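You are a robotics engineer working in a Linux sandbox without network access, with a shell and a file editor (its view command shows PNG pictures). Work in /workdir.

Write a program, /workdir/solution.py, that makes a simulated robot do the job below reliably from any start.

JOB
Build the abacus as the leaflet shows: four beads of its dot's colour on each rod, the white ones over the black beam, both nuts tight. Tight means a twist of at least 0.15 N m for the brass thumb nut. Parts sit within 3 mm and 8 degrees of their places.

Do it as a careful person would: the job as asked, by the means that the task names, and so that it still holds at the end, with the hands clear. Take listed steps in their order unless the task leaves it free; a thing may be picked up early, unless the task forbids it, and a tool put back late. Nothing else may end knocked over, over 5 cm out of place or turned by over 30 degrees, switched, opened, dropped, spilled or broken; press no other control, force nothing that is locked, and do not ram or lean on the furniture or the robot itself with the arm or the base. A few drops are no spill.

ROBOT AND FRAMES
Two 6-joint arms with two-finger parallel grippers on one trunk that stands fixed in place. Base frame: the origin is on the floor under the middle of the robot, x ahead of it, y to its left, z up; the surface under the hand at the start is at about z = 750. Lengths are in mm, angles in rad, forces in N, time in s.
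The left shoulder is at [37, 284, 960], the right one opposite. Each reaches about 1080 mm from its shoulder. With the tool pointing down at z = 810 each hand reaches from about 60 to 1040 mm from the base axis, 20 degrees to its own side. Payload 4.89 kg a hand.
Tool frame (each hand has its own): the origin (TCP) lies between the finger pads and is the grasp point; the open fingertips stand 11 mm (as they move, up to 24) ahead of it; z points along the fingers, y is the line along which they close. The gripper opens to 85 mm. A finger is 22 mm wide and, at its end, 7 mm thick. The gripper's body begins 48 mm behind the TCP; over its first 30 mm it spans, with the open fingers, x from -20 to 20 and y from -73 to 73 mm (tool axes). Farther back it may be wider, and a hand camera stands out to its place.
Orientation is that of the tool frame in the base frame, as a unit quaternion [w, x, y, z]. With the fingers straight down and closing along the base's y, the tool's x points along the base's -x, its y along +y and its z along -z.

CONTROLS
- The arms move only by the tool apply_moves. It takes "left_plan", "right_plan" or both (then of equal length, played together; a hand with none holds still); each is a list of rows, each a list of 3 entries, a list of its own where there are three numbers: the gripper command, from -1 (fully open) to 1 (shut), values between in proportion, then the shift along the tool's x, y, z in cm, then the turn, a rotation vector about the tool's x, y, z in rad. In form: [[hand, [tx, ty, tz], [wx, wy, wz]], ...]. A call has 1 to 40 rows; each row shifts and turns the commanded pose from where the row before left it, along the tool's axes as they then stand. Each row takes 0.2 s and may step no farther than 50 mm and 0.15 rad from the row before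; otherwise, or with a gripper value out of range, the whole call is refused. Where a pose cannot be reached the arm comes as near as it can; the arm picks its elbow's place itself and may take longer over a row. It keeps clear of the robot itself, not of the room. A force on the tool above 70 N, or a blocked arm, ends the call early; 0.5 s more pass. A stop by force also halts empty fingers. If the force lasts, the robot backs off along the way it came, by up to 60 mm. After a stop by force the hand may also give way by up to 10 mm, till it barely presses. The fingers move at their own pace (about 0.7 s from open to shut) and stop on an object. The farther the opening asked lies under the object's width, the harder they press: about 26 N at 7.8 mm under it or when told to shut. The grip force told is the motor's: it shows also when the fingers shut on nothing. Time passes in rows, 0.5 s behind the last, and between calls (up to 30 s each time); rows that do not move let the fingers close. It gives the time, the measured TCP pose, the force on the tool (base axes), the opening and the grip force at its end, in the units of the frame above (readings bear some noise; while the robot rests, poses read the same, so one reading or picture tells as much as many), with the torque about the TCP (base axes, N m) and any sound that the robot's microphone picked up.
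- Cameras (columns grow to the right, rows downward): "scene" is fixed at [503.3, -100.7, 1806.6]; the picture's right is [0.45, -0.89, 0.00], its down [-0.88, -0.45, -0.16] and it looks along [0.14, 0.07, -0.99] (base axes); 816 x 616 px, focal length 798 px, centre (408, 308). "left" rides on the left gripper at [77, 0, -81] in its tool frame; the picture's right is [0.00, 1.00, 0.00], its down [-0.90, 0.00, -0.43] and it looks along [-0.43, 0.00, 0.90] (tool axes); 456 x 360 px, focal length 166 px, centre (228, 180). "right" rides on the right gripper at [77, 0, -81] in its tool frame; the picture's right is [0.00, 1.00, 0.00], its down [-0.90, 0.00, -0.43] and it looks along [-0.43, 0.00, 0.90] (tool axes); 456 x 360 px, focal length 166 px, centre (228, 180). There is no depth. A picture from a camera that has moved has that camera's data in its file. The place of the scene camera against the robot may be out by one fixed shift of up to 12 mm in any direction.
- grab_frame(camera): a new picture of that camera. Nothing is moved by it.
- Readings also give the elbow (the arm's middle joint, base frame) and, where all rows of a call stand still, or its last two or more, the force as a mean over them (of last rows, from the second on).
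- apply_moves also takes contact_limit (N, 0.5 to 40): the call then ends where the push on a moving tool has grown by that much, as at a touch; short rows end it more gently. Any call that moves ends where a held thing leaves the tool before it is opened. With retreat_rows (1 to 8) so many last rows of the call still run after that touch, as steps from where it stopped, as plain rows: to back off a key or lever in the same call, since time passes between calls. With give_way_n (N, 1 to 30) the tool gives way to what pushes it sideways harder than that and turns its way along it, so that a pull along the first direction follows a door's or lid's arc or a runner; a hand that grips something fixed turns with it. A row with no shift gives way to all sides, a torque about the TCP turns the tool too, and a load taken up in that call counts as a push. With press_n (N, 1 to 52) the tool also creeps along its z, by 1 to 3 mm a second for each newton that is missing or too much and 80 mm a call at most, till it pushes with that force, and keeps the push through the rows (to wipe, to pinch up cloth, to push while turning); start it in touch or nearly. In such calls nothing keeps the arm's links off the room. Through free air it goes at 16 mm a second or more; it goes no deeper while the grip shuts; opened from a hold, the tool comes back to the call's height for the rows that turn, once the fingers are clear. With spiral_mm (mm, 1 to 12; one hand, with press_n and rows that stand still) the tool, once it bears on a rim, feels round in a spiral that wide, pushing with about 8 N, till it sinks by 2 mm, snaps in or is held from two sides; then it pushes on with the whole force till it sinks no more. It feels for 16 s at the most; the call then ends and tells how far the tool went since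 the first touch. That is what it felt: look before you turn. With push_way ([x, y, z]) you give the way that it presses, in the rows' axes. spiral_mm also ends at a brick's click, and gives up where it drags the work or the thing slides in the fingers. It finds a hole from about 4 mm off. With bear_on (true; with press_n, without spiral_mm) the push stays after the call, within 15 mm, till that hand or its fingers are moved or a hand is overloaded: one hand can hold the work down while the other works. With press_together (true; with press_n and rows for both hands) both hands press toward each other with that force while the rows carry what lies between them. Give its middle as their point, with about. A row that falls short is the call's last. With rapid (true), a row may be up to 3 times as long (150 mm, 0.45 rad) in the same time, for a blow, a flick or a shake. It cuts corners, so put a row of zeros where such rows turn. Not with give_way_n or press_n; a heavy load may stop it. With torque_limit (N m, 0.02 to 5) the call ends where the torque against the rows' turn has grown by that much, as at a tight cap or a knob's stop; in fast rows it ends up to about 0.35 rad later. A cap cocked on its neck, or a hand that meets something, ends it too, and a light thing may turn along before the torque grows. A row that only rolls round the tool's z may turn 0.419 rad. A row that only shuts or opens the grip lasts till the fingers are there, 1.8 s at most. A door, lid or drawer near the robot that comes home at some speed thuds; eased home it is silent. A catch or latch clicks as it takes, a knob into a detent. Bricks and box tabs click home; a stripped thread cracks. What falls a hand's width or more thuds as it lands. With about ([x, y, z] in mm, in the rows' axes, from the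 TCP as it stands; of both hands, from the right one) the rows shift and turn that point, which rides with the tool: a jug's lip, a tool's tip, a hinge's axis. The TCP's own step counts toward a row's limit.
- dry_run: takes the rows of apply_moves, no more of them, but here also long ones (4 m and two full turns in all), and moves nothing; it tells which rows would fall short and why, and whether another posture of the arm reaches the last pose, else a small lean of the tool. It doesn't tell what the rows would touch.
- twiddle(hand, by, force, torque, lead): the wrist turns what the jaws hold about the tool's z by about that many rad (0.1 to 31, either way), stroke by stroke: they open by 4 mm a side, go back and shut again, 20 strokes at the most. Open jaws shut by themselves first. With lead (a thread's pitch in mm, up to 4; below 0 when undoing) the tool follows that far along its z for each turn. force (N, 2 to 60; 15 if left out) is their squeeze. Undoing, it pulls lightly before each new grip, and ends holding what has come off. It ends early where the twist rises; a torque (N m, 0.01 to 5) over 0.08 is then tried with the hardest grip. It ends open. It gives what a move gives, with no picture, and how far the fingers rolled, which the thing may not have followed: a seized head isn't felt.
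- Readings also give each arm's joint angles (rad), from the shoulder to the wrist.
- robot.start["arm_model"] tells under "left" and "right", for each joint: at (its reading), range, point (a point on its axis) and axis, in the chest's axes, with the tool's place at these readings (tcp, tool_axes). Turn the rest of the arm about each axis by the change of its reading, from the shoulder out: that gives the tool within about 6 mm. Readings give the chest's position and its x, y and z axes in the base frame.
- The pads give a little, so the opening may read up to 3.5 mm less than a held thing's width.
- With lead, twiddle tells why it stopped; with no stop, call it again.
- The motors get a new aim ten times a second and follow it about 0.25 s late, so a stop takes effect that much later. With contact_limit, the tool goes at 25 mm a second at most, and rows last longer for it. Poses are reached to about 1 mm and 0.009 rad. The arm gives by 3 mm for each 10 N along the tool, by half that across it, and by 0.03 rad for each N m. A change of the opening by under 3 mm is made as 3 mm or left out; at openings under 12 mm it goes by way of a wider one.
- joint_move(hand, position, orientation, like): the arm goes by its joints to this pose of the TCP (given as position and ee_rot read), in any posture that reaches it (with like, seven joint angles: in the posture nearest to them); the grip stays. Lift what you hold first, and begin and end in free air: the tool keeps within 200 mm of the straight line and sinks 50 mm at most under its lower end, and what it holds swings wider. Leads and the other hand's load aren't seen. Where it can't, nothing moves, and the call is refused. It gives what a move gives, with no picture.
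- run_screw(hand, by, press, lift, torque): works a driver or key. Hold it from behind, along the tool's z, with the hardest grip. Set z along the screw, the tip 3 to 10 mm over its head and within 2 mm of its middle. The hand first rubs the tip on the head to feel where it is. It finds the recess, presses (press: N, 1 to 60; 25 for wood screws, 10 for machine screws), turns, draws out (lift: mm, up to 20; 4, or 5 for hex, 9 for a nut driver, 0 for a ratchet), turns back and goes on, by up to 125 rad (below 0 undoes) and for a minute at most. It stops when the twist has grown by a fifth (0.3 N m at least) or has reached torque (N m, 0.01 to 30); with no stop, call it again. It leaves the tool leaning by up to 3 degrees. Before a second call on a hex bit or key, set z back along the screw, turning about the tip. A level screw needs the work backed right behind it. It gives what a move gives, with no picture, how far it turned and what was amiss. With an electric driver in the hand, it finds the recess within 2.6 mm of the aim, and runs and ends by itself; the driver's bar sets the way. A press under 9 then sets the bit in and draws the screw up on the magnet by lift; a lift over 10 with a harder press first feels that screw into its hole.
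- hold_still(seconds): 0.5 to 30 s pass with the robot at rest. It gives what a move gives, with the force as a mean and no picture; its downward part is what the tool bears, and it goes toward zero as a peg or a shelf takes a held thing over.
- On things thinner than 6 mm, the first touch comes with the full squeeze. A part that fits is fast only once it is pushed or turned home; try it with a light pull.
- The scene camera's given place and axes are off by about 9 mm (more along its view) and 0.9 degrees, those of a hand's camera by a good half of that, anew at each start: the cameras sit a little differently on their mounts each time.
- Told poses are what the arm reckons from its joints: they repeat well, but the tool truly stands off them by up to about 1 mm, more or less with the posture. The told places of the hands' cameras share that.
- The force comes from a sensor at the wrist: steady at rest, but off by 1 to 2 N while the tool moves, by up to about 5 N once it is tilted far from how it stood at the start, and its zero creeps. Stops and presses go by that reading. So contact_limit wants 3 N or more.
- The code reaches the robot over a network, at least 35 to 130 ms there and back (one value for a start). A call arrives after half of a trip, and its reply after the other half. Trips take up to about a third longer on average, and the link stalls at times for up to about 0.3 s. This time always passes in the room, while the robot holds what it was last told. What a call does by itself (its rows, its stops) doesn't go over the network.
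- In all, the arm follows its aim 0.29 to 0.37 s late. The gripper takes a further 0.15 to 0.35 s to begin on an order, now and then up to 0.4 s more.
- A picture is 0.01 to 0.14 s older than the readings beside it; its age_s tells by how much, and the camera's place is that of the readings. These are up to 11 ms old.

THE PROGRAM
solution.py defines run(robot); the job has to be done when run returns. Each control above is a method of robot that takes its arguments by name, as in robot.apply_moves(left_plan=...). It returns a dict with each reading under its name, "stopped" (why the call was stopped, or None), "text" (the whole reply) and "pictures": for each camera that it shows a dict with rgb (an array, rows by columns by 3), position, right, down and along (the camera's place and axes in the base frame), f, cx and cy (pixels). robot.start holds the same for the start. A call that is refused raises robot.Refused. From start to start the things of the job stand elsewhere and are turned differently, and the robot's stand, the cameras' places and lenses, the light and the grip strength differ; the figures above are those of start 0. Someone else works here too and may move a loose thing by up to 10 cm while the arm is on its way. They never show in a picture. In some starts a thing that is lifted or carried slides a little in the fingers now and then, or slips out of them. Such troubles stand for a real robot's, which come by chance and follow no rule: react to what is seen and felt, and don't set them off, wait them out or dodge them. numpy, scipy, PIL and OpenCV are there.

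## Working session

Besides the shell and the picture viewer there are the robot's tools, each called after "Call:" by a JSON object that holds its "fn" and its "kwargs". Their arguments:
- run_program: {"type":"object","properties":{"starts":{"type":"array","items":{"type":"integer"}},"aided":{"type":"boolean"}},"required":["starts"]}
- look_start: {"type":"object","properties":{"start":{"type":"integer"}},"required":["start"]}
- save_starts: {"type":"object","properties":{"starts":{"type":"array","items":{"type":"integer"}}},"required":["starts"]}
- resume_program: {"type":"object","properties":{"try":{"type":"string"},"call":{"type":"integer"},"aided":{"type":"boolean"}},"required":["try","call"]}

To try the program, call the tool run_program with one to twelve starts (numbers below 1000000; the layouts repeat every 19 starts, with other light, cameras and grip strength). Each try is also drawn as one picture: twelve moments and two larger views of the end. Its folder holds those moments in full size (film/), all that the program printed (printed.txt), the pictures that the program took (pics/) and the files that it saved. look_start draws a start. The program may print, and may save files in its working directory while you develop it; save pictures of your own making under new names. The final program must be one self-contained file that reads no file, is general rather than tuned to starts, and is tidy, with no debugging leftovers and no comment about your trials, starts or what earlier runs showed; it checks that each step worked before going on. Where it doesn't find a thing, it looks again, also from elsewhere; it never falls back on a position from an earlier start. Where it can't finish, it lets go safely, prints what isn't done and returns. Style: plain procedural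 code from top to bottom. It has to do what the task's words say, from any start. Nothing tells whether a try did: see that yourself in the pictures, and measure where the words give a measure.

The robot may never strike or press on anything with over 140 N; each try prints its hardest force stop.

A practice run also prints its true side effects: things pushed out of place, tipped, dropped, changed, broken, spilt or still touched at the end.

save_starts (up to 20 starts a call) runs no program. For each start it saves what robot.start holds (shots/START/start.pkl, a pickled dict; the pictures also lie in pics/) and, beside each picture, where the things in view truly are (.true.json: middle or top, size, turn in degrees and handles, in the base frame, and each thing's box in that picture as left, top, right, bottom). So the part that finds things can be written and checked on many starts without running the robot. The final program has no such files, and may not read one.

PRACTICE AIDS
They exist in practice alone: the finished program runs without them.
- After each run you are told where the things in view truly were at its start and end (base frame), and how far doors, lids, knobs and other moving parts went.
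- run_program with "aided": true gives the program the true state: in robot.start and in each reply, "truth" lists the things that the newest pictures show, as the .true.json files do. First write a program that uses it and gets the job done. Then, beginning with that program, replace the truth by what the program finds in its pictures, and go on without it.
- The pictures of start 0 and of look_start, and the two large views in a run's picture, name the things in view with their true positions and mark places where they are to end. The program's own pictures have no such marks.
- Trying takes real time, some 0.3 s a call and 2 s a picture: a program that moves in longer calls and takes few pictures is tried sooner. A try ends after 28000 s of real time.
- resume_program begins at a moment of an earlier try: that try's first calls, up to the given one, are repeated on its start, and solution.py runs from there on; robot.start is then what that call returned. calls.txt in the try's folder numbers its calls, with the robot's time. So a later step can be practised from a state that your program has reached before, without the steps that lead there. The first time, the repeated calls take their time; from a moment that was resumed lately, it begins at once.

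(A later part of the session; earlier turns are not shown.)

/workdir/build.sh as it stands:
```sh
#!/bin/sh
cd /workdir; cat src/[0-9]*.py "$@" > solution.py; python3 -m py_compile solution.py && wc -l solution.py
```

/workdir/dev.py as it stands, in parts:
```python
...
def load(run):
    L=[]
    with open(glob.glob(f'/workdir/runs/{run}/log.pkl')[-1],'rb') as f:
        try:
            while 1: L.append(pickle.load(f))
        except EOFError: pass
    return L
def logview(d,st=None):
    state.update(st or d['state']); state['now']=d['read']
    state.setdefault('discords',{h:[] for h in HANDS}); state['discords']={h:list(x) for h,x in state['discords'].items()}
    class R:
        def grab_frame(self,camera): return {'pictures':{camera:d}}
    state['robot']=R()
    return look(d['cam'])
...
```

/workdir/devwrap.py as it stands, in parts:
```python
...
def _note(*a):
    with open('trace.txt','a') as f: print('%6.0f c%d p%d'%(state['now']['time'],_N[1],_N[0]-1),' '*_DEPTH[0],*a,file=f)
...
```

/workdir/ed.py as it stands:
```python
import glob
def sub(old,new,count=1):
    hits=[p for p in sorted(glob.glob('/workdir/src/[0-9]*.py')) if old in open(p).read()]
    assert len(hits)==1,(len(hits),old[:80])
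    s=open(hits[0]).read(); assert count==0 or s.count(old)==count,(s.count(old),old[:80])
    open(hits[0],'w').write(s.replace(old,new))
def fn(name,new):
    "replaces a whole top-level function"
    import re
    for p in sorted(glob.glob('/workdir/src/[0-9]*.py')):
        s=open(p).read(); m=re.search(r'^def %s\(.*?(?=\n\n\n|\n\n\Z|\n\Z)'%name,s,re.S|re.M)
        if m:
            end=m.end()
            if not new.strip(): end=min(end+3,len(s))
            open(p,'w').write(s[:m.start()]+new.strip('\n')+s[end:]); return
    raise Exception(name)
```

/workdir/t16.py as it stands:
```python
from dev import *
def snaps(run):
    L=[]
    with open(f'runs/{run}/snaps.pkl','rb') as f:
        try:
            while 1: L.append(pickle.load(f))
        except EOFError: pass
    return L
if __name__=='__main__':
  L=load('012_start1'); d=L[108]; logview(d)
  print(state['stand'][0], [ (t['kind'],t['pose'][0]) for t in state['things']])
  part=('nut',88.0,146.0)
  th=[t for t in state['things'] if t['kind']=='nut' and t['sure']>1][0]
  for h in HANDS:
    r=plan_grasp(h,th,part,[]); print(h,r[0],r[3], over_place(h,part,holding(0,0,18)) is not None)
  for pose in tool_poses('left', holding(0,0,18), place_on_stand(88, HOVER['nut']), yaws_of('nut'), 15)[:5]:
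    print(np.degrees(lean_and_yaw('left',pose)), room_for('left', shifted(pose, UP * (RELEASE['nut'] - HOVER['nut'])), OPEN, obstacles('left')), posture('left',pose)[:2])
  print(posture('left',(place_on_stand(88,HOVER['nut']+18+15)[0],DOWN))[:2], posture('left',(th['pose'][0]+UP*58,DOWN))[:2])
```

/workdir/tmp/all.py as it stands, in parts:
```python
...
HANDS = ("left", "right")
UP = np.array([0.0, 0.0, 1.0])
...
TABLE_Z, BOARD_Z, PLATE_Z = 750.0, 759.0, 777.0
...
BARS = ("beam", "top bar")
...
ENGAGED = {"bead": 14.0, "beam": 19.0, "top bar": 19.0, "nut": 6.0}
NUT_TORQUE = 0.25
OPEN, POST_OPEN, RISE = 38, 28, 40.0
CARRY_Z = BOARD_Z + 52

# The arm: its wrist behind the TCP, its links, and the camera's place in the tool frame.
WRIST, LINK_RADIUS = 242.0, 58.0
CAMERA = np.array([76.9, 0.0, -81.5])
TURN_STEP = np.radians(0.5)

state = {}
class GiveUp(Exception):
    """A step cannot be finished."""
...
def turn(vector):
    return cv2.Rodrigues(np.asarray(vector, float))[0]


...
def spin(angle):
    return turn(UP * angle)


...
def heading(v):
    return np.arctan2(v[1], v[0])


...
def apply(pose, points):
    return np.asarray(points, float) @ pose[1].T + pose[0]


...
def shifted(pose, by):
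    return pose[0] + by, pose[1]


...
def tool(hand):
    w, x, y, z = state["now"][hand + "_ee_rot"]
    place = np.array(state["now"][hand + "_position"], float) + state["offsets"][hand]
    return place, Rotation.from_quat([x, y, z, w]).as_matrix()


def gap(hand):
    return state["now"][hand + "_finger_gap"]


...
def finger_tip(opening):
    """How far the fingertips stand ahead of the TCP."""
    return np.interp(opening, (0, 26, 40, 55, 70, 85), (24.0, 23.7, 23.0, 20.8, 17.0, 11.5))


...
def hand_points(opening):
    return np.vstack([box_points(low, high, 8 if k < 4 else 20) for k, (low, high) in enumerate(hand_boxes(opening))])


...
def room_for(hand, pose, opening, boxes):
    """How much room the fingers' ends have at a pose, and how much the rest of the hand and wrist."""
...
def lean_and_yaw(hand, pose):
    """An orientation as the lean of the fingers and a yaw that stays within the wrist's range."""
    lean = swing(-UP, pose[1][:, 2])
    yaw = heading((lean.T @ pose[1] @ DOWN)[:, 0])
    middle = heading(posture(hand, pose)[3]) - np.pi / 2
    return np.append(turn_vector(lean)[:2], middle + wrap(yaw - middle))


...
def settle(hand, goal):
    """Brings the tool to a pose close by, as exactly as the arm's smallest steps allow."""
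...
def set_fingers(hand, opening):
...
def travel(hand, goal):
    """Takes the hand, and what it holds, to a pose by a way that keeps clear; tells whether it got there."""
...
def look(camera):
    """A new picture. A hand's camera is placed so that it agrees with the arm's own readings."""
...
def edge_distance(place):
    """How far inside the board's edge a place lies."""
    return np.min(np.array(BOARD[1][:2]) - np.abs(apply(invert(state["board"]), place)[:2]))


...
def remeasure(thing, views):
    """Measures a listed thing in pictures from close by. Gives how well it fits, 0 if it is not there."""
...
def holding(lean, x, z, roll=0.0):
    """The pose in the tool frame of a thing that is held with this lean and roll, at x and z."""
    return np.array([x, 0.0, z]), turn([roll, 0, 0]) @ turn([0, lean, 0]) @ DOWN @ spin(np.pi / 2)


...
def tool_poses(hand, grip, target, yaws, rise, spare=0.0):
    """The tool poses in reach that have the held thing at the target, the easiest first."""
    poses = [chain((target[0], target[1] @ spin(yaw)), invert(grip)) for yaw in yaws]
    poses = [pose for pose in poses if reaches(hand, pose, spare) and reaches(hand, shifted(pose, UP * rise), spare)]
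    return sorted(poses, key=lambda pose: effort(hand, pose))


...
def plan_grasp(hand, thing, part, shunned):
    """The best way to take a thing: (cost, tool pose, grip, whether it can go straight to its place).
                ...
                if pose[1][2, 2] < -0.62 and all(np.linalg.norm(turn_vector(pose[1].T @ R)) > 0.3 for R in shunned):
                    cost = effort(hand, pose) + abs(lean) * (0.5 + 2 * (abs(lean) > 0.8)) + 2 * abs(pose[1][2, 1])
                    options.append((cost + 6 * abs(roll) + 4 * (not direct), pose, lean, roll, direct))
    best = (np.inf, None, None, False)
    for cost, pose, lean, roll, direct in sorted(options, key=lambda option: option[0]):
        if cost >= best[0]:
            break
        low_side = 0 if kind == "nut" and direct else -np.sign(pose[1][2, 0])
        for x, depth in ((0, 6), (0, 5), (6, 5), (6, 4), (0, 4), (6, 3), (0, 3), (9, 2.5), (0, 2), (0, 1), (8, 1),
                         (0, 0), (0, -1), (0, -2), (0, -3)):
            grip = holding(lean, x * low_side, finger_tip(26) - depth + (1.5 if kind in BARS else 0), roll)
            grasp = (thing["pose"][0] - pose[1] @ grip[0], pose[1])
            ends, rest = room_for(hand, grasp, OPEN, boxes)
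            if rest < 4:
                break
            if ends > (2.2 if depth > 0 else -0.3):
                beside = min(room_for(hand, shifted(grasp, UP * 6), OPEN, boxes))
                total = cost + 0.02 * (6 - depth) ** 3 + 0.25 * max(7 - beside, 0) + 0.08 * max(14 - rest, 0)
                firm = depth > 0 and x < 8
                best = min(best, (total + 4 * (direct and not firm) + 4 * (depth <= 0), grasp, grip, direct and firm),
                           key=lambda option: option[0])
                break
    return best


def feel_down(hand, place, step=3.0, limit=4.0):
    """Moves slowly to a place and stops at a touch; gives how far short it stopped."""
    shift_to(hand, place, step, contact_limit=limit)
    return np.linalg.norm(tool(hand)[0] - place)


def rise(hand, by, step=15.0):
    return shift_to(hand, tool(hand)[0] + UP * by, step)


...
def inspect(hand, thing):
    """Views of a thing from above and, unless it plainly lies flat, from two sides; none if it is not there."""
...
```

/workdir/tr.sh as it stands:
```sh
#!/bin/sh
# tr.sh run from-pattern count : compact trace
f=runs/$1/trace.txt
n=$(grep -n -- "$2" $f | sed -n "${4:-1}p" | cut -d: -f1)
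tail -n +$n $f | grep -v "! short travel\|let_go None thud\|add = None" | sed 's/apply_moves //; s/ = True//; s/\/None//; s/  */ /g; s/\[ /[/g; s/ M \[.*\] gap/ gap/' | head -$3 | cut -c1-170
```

Call:
{"fn": "resume_program", "kwargs": {"try": "013_start15", "call": 581}}

```text
start 15: the program ran to its end; ended at 1622 s after 66 calls; force stops 0; side effects: none; picture: runs/016_start15/film.png
truly, at the start (base frame, mm): red abacus bead middle [749.0, 343.0, 758.0], turned -158.0 degrees; yellow abacus bead middle [806.0, 170.0, 767.0], turned 128.0 degrees; blue abacus bead middle [811.0, 282.0, 767.0], turned 130.0 degrees; red abacus bead middle [721.0, 3.0, 767.0], turned 57.0 degrees; yellow abacus bead middle [694.0, -95.0, 767.0], turned 57.0 degrees; blue abacus bead middle [733.0, 102.0, 767.0], turned -95.0 degrees; red abacus bead middle [678.0, 333.0, 758.0], turned 46.0 degrees; yellow abacus bead middle [571.0, 82.0, 762.0], turned 96.0 degrees; blue abacus bead middle [608.0, 28.0, 767.0], turned -121.0 degrees; red abacus bead middle [610.0, 203.0, 767.0], turned 138.0 degrees; yellow abacus bead middle [644.0, -101.0, 767.0], turned -179.0 degrees; blue abacus bead middle [572.0, -126.0, 758.0], turned -125.0 degrees; white abacus bead middle [711.0, 153.0, 767.0], turned -40.0 degrees; white abacus bead middle [886.0, 147.0, 767.0], turned 81.0 degrees; white abacus bead middle [888.0, 53.0, 767.0], turned 138.0 degrees; black abacus beam middle [770.0, -205.0, 772.0], turned 0.0 degrees
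truly, at the end (base frame, mm): red abacus bead middle [810.0, 21.0, 817.0], turned -128.0 degrees; yellow abacus bead middle [810.0, -24.0, 785.0], turned 111.0 degrees; blue abacus bead middle [809.0, -69.0, 801.0], turned -120.0 degrees; red abacus bead middle [810.0, 21.0, 833.0], turned 110.0 degrees; yellow abacus bead middle [810.0, -24.0, 817.0], turned 57.0 degrees; blue abacus bead middle [809.0, -69.0, 817.0], turned -137.0 degrees; red abacus bead middle [811.0, 21.0, 801.0], turned 19.0 degrees; yellow abacus bead middle [810.0, -25.0, 833.0], turned 162.0 degrees; blue abacus bead middle [809.0, -69.0, 833.0], turned -100.0 degrees; red abacus bead middle [811.0, 21.0, 785.0], turned 101.0 degrees; yellow abacus bead middle [810.0, -24.0, 801.0], turned -154.0 degrees; blue abacus bead middle [810.0, -69.0, 785.0], turned -114.0 degrees; white abacus bead middle [810.0, 21.0, 877.0], turned -35.0 degrees; white abacus bead middle [809.0, -24.0, 877.0], turned 72.0 degrees; white abacus bead middle [809.0, -69.0, 877.0], turned 141.0 degrees; black abacus beam middle [809.0, -24.0, 863.0], turned -91.0 degrees
dev stop
real 3045
```

```bash
cd /workdir; ./tr.sh 015_start4 "add>" 25; echo; ./tr.sh 016_start15 "add>" 45
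```

```text
 626 c0 p-1 add> ('bead', 45.0, 56.0) red
 626 c0 p-1 take> bead/red@[672.1 338.4 758. ] t0 s0.66 ('bead', 'red') ('bead', 45.0, 56.0)
 630 c3 p0 track_stand [910.28 30.44 776.94] -0.0005 sh 0.82
 630 c3 p0 remeasure = 0.74 bead/red@[670.4 333.2 762.6] t90 s0.66 last 0.79
 637 c7 p2 remeasure = 0.68 bead/red@[670.2 333.1 761.9] t90 s0.66 last 0.58
 641 c9 p3 remeasure = 0.67 bead/red@[670.3 333.3 761.9] t90 s0.66 last 0.68
 645 c11 p4 remeasure = 0.62 bead/red@[670.2 333.3 761.8] t90 s0.66 last 0.61
 656 c16 p4 take = left left [9.98 0. 21.39] lean -44.8 roll 0.0 gap 24.3 R[16. -44. 38.]
 656 c16 p4 lay_down> left
 666 c20 p4 lay_down = None 
 666 c20 p4 take> bead/red@[729.5 119.9 776. ] t0 s2.00 ('bead', 'red') ('bead', 45.0, 56.0)
 670 c23 p5 remeasure = 0.97 bead/red@[730.3 119.3 767. ] t0 s2.00 last 0.81
 671 c25 p6 remeasure = 0.87 bead/red@[730.1 119.3 767. ] t0 s2.00 last 0.75
 682 c32 p6 take = left left [6.13 0. 18.36] lean 15.9 roll 0.0 gap 25.1 R[-0. -16. -0.]
 686 c34 p7 measure_grip left [5.97 -0.07 18.22] lean 15.6 roll 0.0 gap 25.1 sh 0.81
 686 c34 p7 track_stand [909.9 30.38 777.02] 0.0010 sh 0.81
 688 c36 p7 line_up = None err [0.5 -0.15 0.02]
 697 c42 p8 track_stand [909.85 30.42 777.09] 0.0013 sh 0.77
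 697 c42 p8 sits sh 0.67 [-0.09 0.46 -0.25]

 1320 c0 p-1 add> ('nut', 88.0, 146.0) None
 1325 c2 p0 track_stand [809.42 -24.29 777.02] -0.0007 sh 0.83
 1325 c2 p0 survey = None re0.36 nu0.51 nu0.64 wh0.17 wh0.28 wh0.28
 1325 c2 p0 take> nut@[574.5 -14.9 760. ] t0 s0.64 ('nut', None) ('nut', 88.0, 146.0)
 1334 c6 p1 track_stand [810.16 -23.38 776.99] -0.0046 sh 0.94
 1334 c6 p1 remeasure = 0.65 nut@[571.7 -10.4 760.4] t96 s0.64 last 0.64
 1342 c10 p3 remeasure = 0.49 nut@[570.6 -9.5 763.1] t83 s0.64 last 0.54
 1348 c12 p4 remeasure = 0.49 nut@[570.7 -9.6 762.8] t81 s0.64 last 0.51
 1365 c20 p4 take = right right [0.68 0. 18.6 ] lean -44.9 roll 0.0 gap 24.3 R[1. -36. 0.]
 1365 c20 p4 lay_down> right
 1376 c24 p4 lay_down = None 
 1376 c24 p4 take> nut@[629.6 -8.6 772.8] t0 s2.00 ('nut', None) ('nut', 88.0, 146.0)
 1385 c28 p5 remeasure = 0.76 nut@[630.5 -11.1 769. ] t0 s2.00 last 0.65
 1387 c30 p6 remeasure = 0.63 nut@[630.5 -10.8 769. ] t0 s2.00 last 0.53
 1399 c36 p6 take = left left [-0.18 0. 16.72] lean -0.1 roll 0.0 gap 24.0 R[0. 0. 0.]
 1403 c38 p7 measure_grip left [-0.25 -0.59 16.61] lean -0.4 roll -0.0 gap 24.0 sh 0.73
 1403 c38 p7 track_stand [809.74 -23.72 776.99] -0.0002 sh 0.84
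 1403 c38 p7 screw_on> left ('nut', 88.0, 146.0) 
 1403 c38 p7 hold_post> right -88.00
 1411 c41 p8 track_stand [810.15 -22.59 777.06] 0.0033 sh 0.67
 1421 c47 p8 hold_post = [-22.5 -38.97 10. ] 
 1421 c47 p8 start_nut> left ('nut', 88.0, 146.0)
 1422 c49 p9 measure_grip left [-0.07 -0.81 16.72] lean -0.4 roll -0.1 gap 24.0 sh 0.70
 1422 c49 p9 track_stand [809.95 -23.98 776.98] 0.0048 sh 0.77
 1425 c52 p9 line_up = None err [0.98 0.3 -0.47]
 1425 c53 p9 ! feel_down stopped in row 8 (left hand): touch None [810.6, 64.9, 947.9] F [-0.2, 0.7, -1.5] gap 24.0 
 1427 c54 p9 ! start_nut None None [810.2, 64.4, 946.2] F [-0.7, 0.3, 3.8] gap 24.0 
 1431 c54 p9 start_nut 
 1431 c55 p9 ! twiddle g None None [810.0, 64.3, 944.4] F [0.7, 0.9, -1.5] gap 37.6 12.008
 1484 c56 p9 ! twiddle g None None [810.4, 64.3, 942.4] F [0.2, 0.7, -2.4] gap 37.6 12.008
 1537 c57 p9 ! twiddle g None None [810.4, 64.4, 941.2] F [-0.2, 0.1, -1.9] gap 37.6 12.008
 1591 c58 p9 ! twiddle g the twist at the wrist rose to the torque asked for None [810.5, 64.0, 941.1] F [-0.4, 0.7, -1.5] gap 37.6 0.489
 1616 c63 p9 screw_on = None 
 1618 c65 p10 track_stand [810.32 -23.72 776.97] -0.0057 sh 0.78
 1618 c65 p10 sits sh 0.73 [0.04 -0.13 0.08]
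```

```bash
cd /workdir && cat > tmp/hook_pinch.py <<'E'

def _hook(part,colour):
    hand='right'; thing=[t for t in state['things'] if t['kind']=='top bar'][0]
    set_fingers(hand,OPEN); views=inspect(hand,thing)
    for roll,lean,back in ((0,0,1),(0,0,0),(.15,0,1),(.15,0,0),(.3,0,1),(0,0,1),(-.1,0,1),(0,.35,1),(0,0,2),(.15,0,2)):
        grip=holding(lean,0,24,0); flat=(thing['pose'][0],spin(heading(thing['pose'][1][:,0])))
        pose=tool_poses(hand,grip,flat,(0,np.pi),RISE)[0]
        R=turn([roll,0,0])@pose[1]; grasp=(flat[0]-R@grip[0],R)
        travel(hand,shifted(grasp,UP*RISE)); remeasure(thing,views[:0]+[look(hand)])
        grasp=(thing['pose'][0]-R@grip[0],R); settle(hand,shifted(grasp,UP*RISE))
        feel_down(hand,grasp[0]+UP*12); feel_down(hand,grasp[0]-UP*4,1.0,3.0)
        z=tool(hand)[0][2]; pts=apply(tool(hand),hand_points(38)); over=np.array([edge_distance(p)>0 for p in pts])
        _note('TOUCH roll',roll,'lean',lean,'model tip over board %.1f'%(pts[over][:,2].min()-BOARD_Z),'F',state['now']['right_wrist_force'])
        rise(hand,back-1); set_fingers(hand,0); g1=gap(hand); f=state['now']['right_wrist_force']; dz=tool(hand)[0][2]-z
        rise(hand,15,8); g2=gap(hand); _note('PINCH back',back-1,'gap',g1,g2,'F',f,'dz %.1f'%dz)
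        rise(hand,-13,4); set_fingers(hand,OPEN); rise(hand,RISE)
    raise GiveUp('dev')
E
python3 mkresume.py 013_start18 431 tmp/hook_pinch.py
```

```text
1832 solution.py
013_start18 431 691.0 add (('top bar', 0.0, 130.0),)
```

Call:
{"fn": "resume_program", "kwargs": {"try": "013_start18", "call": 431}}

```text
start 18: the program ran to its end; ended at 880 s after 125 calls; force stops 0; side effects: none; picture: runs/017_start18/film.png
truly, at the start (base frame, mm): red abacus bead middle [667.0, 434.0, 758.0], turned -17.0 degrees; yellow abacus bead middle [781.0, 209.0, 767.0], turned -47.0 degrees; blue abacus bead middle [585.0, 262.0, 767.0], turned 176.0 degrees; red abacus bead middle [652.0, 69.0, 767.0], turned 31.0 degrees; yellow abacus bead middle [539.0, 117.0, 767.0], turned 54.0 degrees; blue abacus bead middle [647.0, 130.0, 767.0], turned 26.0 degrees; red abacus bead middle [698.0, 378.0, 758.0], turned -88.0 degrees; yellow abacus bead middle [710.0, 202.0, 767.0], turned -90.0 degrees; blue abacus bead middle [550.0, 212.0, 767.0], turned 114.0 degrees; red abacus bead middle [563.0, -152.0, 767.0], turned -148.0 degrees; yellow abacus bead middle [555.0, 45.0, 767.0], turned 74.0 degrees; blue abacus bead middle [724.0, 121.0, 767.0], turned -122.0 degrees; white abacus bead middle [662.0, -2.0, 767.0], turned -21.0 degrees; white abacus bead middle [835.0, 100.0, 767.0], turned -177.0 degrees; white abacus bead middle [829.0, -12.0, 767.0], turned 75.0 degrees; black abacus beam middle [720.0, -205.0, 772.0], turned 0.0 degrees
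truly, at the end (base frame, mm): red abacus bead middle [761.0, 24.0, 801.0], turned -3.0 degrees; yellow abacus bead middle [760.0, -20.0, 801.0], turned -50.0 degrees; blue abacus bead middle [761.0, -66.0, 801.0], turned 136.0 degrees; red abacus bead middle [760.0, 24.0, 817.0], turned 7.0 degrees; yellow abacus bead middle [760.0, -21.0, 817.0], turned 66.0 degrees; blue abacus bead middle [760.0, -66.0, 833.0], turned 28.0 degrees; red abacus bead middle [760.0, 24.0, 785.0], turned -40.0 degrees; yellow abacus bead middle [760.0, -21.0, 785.0], turned -92.0 degrees; blue abacus bead middle [761.0, -66.0, 817.0], turned 149.0 degrees; red abacus bead middle [760.0, 24.0, 833.0], turned -121.0 degrees; yellow abacus bead middle [760.0, -21.0, 833.0], turned 78.0 degrees; blue abacus bead middle [760.0, -67.0, 785.0], turned -136.0 degrees; white abacus bead middle [761.0, -67.0, 877.0], turned 23.0 degrees; white abacus bead middle [761.0, -22.0, 877.0], turned -150.0 degrees; white abacus bead middle [760.0, 24.0, 877.0], turned 53.0 degrees; black abacus beam middle [761.0, -21.0, 863.0], turned 90.0 degrees
truly, parts that move: paper drawer slides from 0 (shut) to 300 (open) mm: 0 at the start, 0 to 0 on the way, 0 at the end
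dev
real 273
```

```bash
cd /workdir; grep "TOUCH\|PINCH\|remeasure" runs/017_start18/trace.txt | sed 's/  */ /g' | cut -c1-140
```

```text
 695 c3 p0 remeasure = 0.71 top bar/None@[ 742. -357.3 756.3] t1 s1.09 last 0.70
 697 c5 p1 remeasure = 0.70 top bar/None@[ 741.9 -357.3 756.5] t0 s1.09 last 0.69
 706 c9 p1 TOUCH roll 0 lean 0 model tip over board -1.0 F [-0.1, -0.2, -0.3]
 710 c12 p1 PINCH back 0 gap 24.5 24.5 F [-0.4, 0.9, 2.4] dz 1.4
 715 c17 p2 remeasure = 0.73 top bar/None@[ 741.9 -356.4 756. ] t0 s1.09 last 0.73
 724 c22 p2 TOUCH roll 0 lean 0 model tip over board -1.2 F [0.2, 0.0, 0.3]
 729 c26 p2 PINCH back -1 gap 24.5 24.5 F [0.0, 1.8, 4.6] dz 1.2
 734 c31 p3 remeasure = 0.61 top bar/None@[ 742.4 -356.5 756.2] t1 s1.09 last 0.61
 742 c34 p3 TOUCH roll 0.15 lean 0 model tip over board -1.4 F [-0.2, -0.7, -0.3]
 746 c37 p3 PINCH back 0 gap 24.7 24.7 F [-0.2, 0.8, 6.1] dz 2.3
 751 c42 p4 remeasure = 0.62 top bar/None@[ 742.4 -357.2 756.3] t1 s1.09 last 0.62
 761 c47 p4 TOUCH roll 0.15 lean 0 model tip over board -1.1 F [0.3, -0.5, -0.6]
 765 c51 p4 PINCH back -1 gap 24.7 24.7 F [-0.8, 1.2, 5.5] dz 1.9
 771 c56 p5 remeasure = 0.78 top bar/None@[ 742.3 -358.3 756. ] t0 s1.09 last 0.78
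 781 c61 p5 TOUCH roll 0.3 lean 0 model tip over board 4.6 F [-0.2, -0.7, -1.1]
 783 c63 p5 PINCH back 0 gap 0.0 0.0 F [-0.4, -5.4, 11.4] dz 6.8
 790 c68 p6 remeasure = 0.68 top bar/None@[ 743.7 -356.7 756.4] t2 s1.09 last 0.68
 798 c71 p6 TOUCH roll 0 lean 0 model tip over board -1.0 F [0.7, -0.7, 0.2]
 801 c74 p6 PINCH back 0 gap 24.0 24.0 F [-0.1, 0.1, 3.8] dz 1.2
 806 c79 p7 remeasure = 0.75 top bar/None@[ 743.5 -356.9 756.3] t1 s1.09 last 0.75
 814 c82 p7 TOUCH roll -0.1 lean 0 model tip over board -1.2 F [0.1, -0.2, -0.1]
 816 c84 p7 PINCH back 0 gap 0.0 0.0 F [0.3, -0.4, 3.5] dz 1.7
 822 c89 p8 remeasure = 0.60 top bar/None@[ 744. -367.5 756. ] t1 s1.09 last 0.60
 832 c94 p8 TOUCH roll 0 lean 0.35 model tip over board -7.9 F [0.3, -0.5, 0.8]
 836 c97 p8 PINCH back 0 gap 24.0 24.0 F [0.1, -0.2, 1.5] dz 0.3
 841 c102 p9 remeasure = 0.63 top bar/None@[ 743.6 -366.5 756.4] t1 s1.09 last 0.63
 849 c104 p9 TOUCH roll 0 lean 0 model tip over board -5.4 F [0.4, -0.4, -0.3]
 853 c108 p9 PINCH back 1 gap 24.0 24.0 F [0.7, -0.5, -0.9] dz 1.2
 858 c113 p10 remeasure = 0.60 top bar/None@[ 743.7 -365.9 755.9] t0 s1.09 last 0.60
 868 c117 p10 TOUCH roll 0.15 lean 0 model tip over board -1.1 F [0.0, -0.7, -0.9]
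 872 c121 p10 PINCH back 1 gap 24.7 24.7 F [-0.2, -0.4, -0.9] dz 0.9
```

```bash
cd /workdir && cat > tmp/e4.py <<'E'
import sys; sys.path.insert(0,'/workdir')
from ed import *
sub('''        for x, depth in ((0, 6), (0, 5), (6, 5), (6, 4), (0, 4), (6, 3), (0, 3), (9, 2.5), (0, 2), (0, 1), (8, 1),
                         (0, 0), (0, -1), (0, -2), (0, -3)):
            grip = holding(lean, x * low_side, finger_tip(26) - depth + (1.5 if kind in BARS else 0), roll)
            grasp = (thing["pose"][0] - pose[1] @ grip[0], pose[1])
            ends, rest = room_for(hand, grasp, OPEN, boxes)
            if rest < 4:
                break
            if ends > (2.2 if depth > 0 else -0.3):
                beside = min(room_for(hand, shifted(grasp, UP * 6), OPEN, boxes))
                total = cost + 0.02 * (6 - depth) ** 3 + 0.25 * max(7 - beside, 0) + 0.08 * max(14 - rest, 0)
                firm = depth > 0 and x < 8
                best = min(best, (total + 4 * (direct and not firm) + 4 * (depth <= 0), grasp, grip, direct and firm),
                           key=lambda option: option[0])
                break
''','''        for x, depth, spare in GRIPS + PINCHES * (roll == 0):
            grip = holding(lean, x * low_side, finger_tip(26) - depth + (1.5 if kind in BARS else 0), roll)
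            grasp = (thing["pose"][0] - pose[1] @ grip[0], pose[1])
            ends, rest = room_for(hand, grasp, OPEN, boxes)
            if rest < 4:
                break
            if ends > spare:
                beside = min(room_for(hand, shifted(grasp, UP * 6), OPEN, boxes))
                firm = spare > 0 and x < 8
                total = (cost + 0.02 * (6 - depth + 12 * abs(roll)) ** 3 + 0.25 * max(7 - beside, 0)
                         + 0.08 * max(14 - rest, 0) + 4 * (direct and not firm) + 4 * (spare < 0))
                best = min(best, (total, grasp, grip, direct and firm), key=lambda option: option[0])
                break
''')
sub('''NUT_TORQUE = 0.25
''','''NUT_TORQUE = 0.25

# Ways to hold a thing, best first: how far off the pads' middle, how far the fingertips pass
# the thing's middle, and the room they need. In a pinch they rest on what is in their way.
GRIPS = [(x, depth, 2.2) for x, depth in ((0, 6), (0, 5), (6, 5), (6, 4), (0, 4), (6, 3), (0, 3), (9, 2.5),
                                          (0, 2), (0, 1), (8, 1))]
PINCHES = [(0, depth, -1.5) for depth in range(4, -4, -1)]
''')
E
python3 tmp/e4.py; cat > t25.py <<'E'
from dev import *
L=load('013_start18')
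th=[t for t in L[84]['state']['things'] if t['kind']=='top bar'][0]; V=[logview(L[84])]; remeasure(th,V)
for h in HANDS:
    t=time.time(); r=plan_grasp(h,th,('top bar',0.,130.),[]); print(h,r[0],r[3],r[1] and (r[1][0],np.degrees(lean_and_yaw(h,r[1])),r[2][0]),time.time()-t)
E
python3 t25.py; python3 t17.py 013_start4 013_start15 013_start2 013_start13; ./build.sh devwrap.py
```

```text
left inf False None 0.021246671676635742
right 12.851564648317414 False (array([ 742.13, -356.85,  781.57]), array([-0.8 , -0.33,  2.62]), array([ 0. ,  0. , 25.2])) 0.5895400047302246
013_start4 be:r0.4/110/75 be:r0.4/104/75 be:l0.4/104/110 be:l0.4/104/200 be:l0.4/104/110 be:l0.4/104/75 be:r0.4/104/110 be:l1.2/106/110 be:l0.4/104/110 be:l0.4/104/110 be:l0.4/104/75 be:l0.4/105/110 time [1.69 0.69] [0.48 0.32]
013_start15 be:r0.0/110/75 be:l0.2/102/200 be:l0.0/105/200 be:r0.0/105/110 be:r0.0/105/110 be:l0.0/105/110 be:r0.1/105/110 be:r0.0/105/110 be:l0.0/105/110 be:l0.3/105/110 be:l0.0/106/110 be:r0.0/106/110 be:r0.0/80/200 be:l2.9/29/150 be:l0.0/30/150 be:l0.0/105/110 to:r0.2/84/110 nu:r0.1/105/110 nu:l0.0/105/110 time [1.1  0.97] [0.39 0.38]
013_start2 be:l1.1/111/75 be:r0.2/102/75 be:r0.6/105/75 be:l1.1/108/150 be:l0.8/107/75 be:r0.4/104/110 be:r0.2/103/110 be:r0.2/103/110 be:r0.4/105/110 be:r0.4/105/110 be:r0.4/105/75 be:r0.4/105/75 be:r0.1/95/200 be:l1.1/67/260 be:l0.2/106/200 be:r0.0/89/110 to:r1.5/95/200 nu:r0.0/132/110 nu:l0.0/51/110 time [0.49 1.04] [0.3  0.38]
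013_start13 be:l0.8/108/75 be:r0.0/105/110 be:r0.0/105/110 be:l0.4/105/150 be:l0.6/105/110 be:r0.5/102/110 be:r0.0/106/110 be:r0.0/106/110 be:r0.0/107/110 be:r0.0/107/110 be:l0.2/105/110 be:r0.3/105/110 be:r0.0/66/200 be:l0.7/99/260 be:l0.0/110/200 be:l0.0/121/150 to:r0.4/66/200 nu:r0.0/65/324 nu:l0.0/131/110 time [0.76 1.14] [0.35 0.41]
1801 solution.py
```

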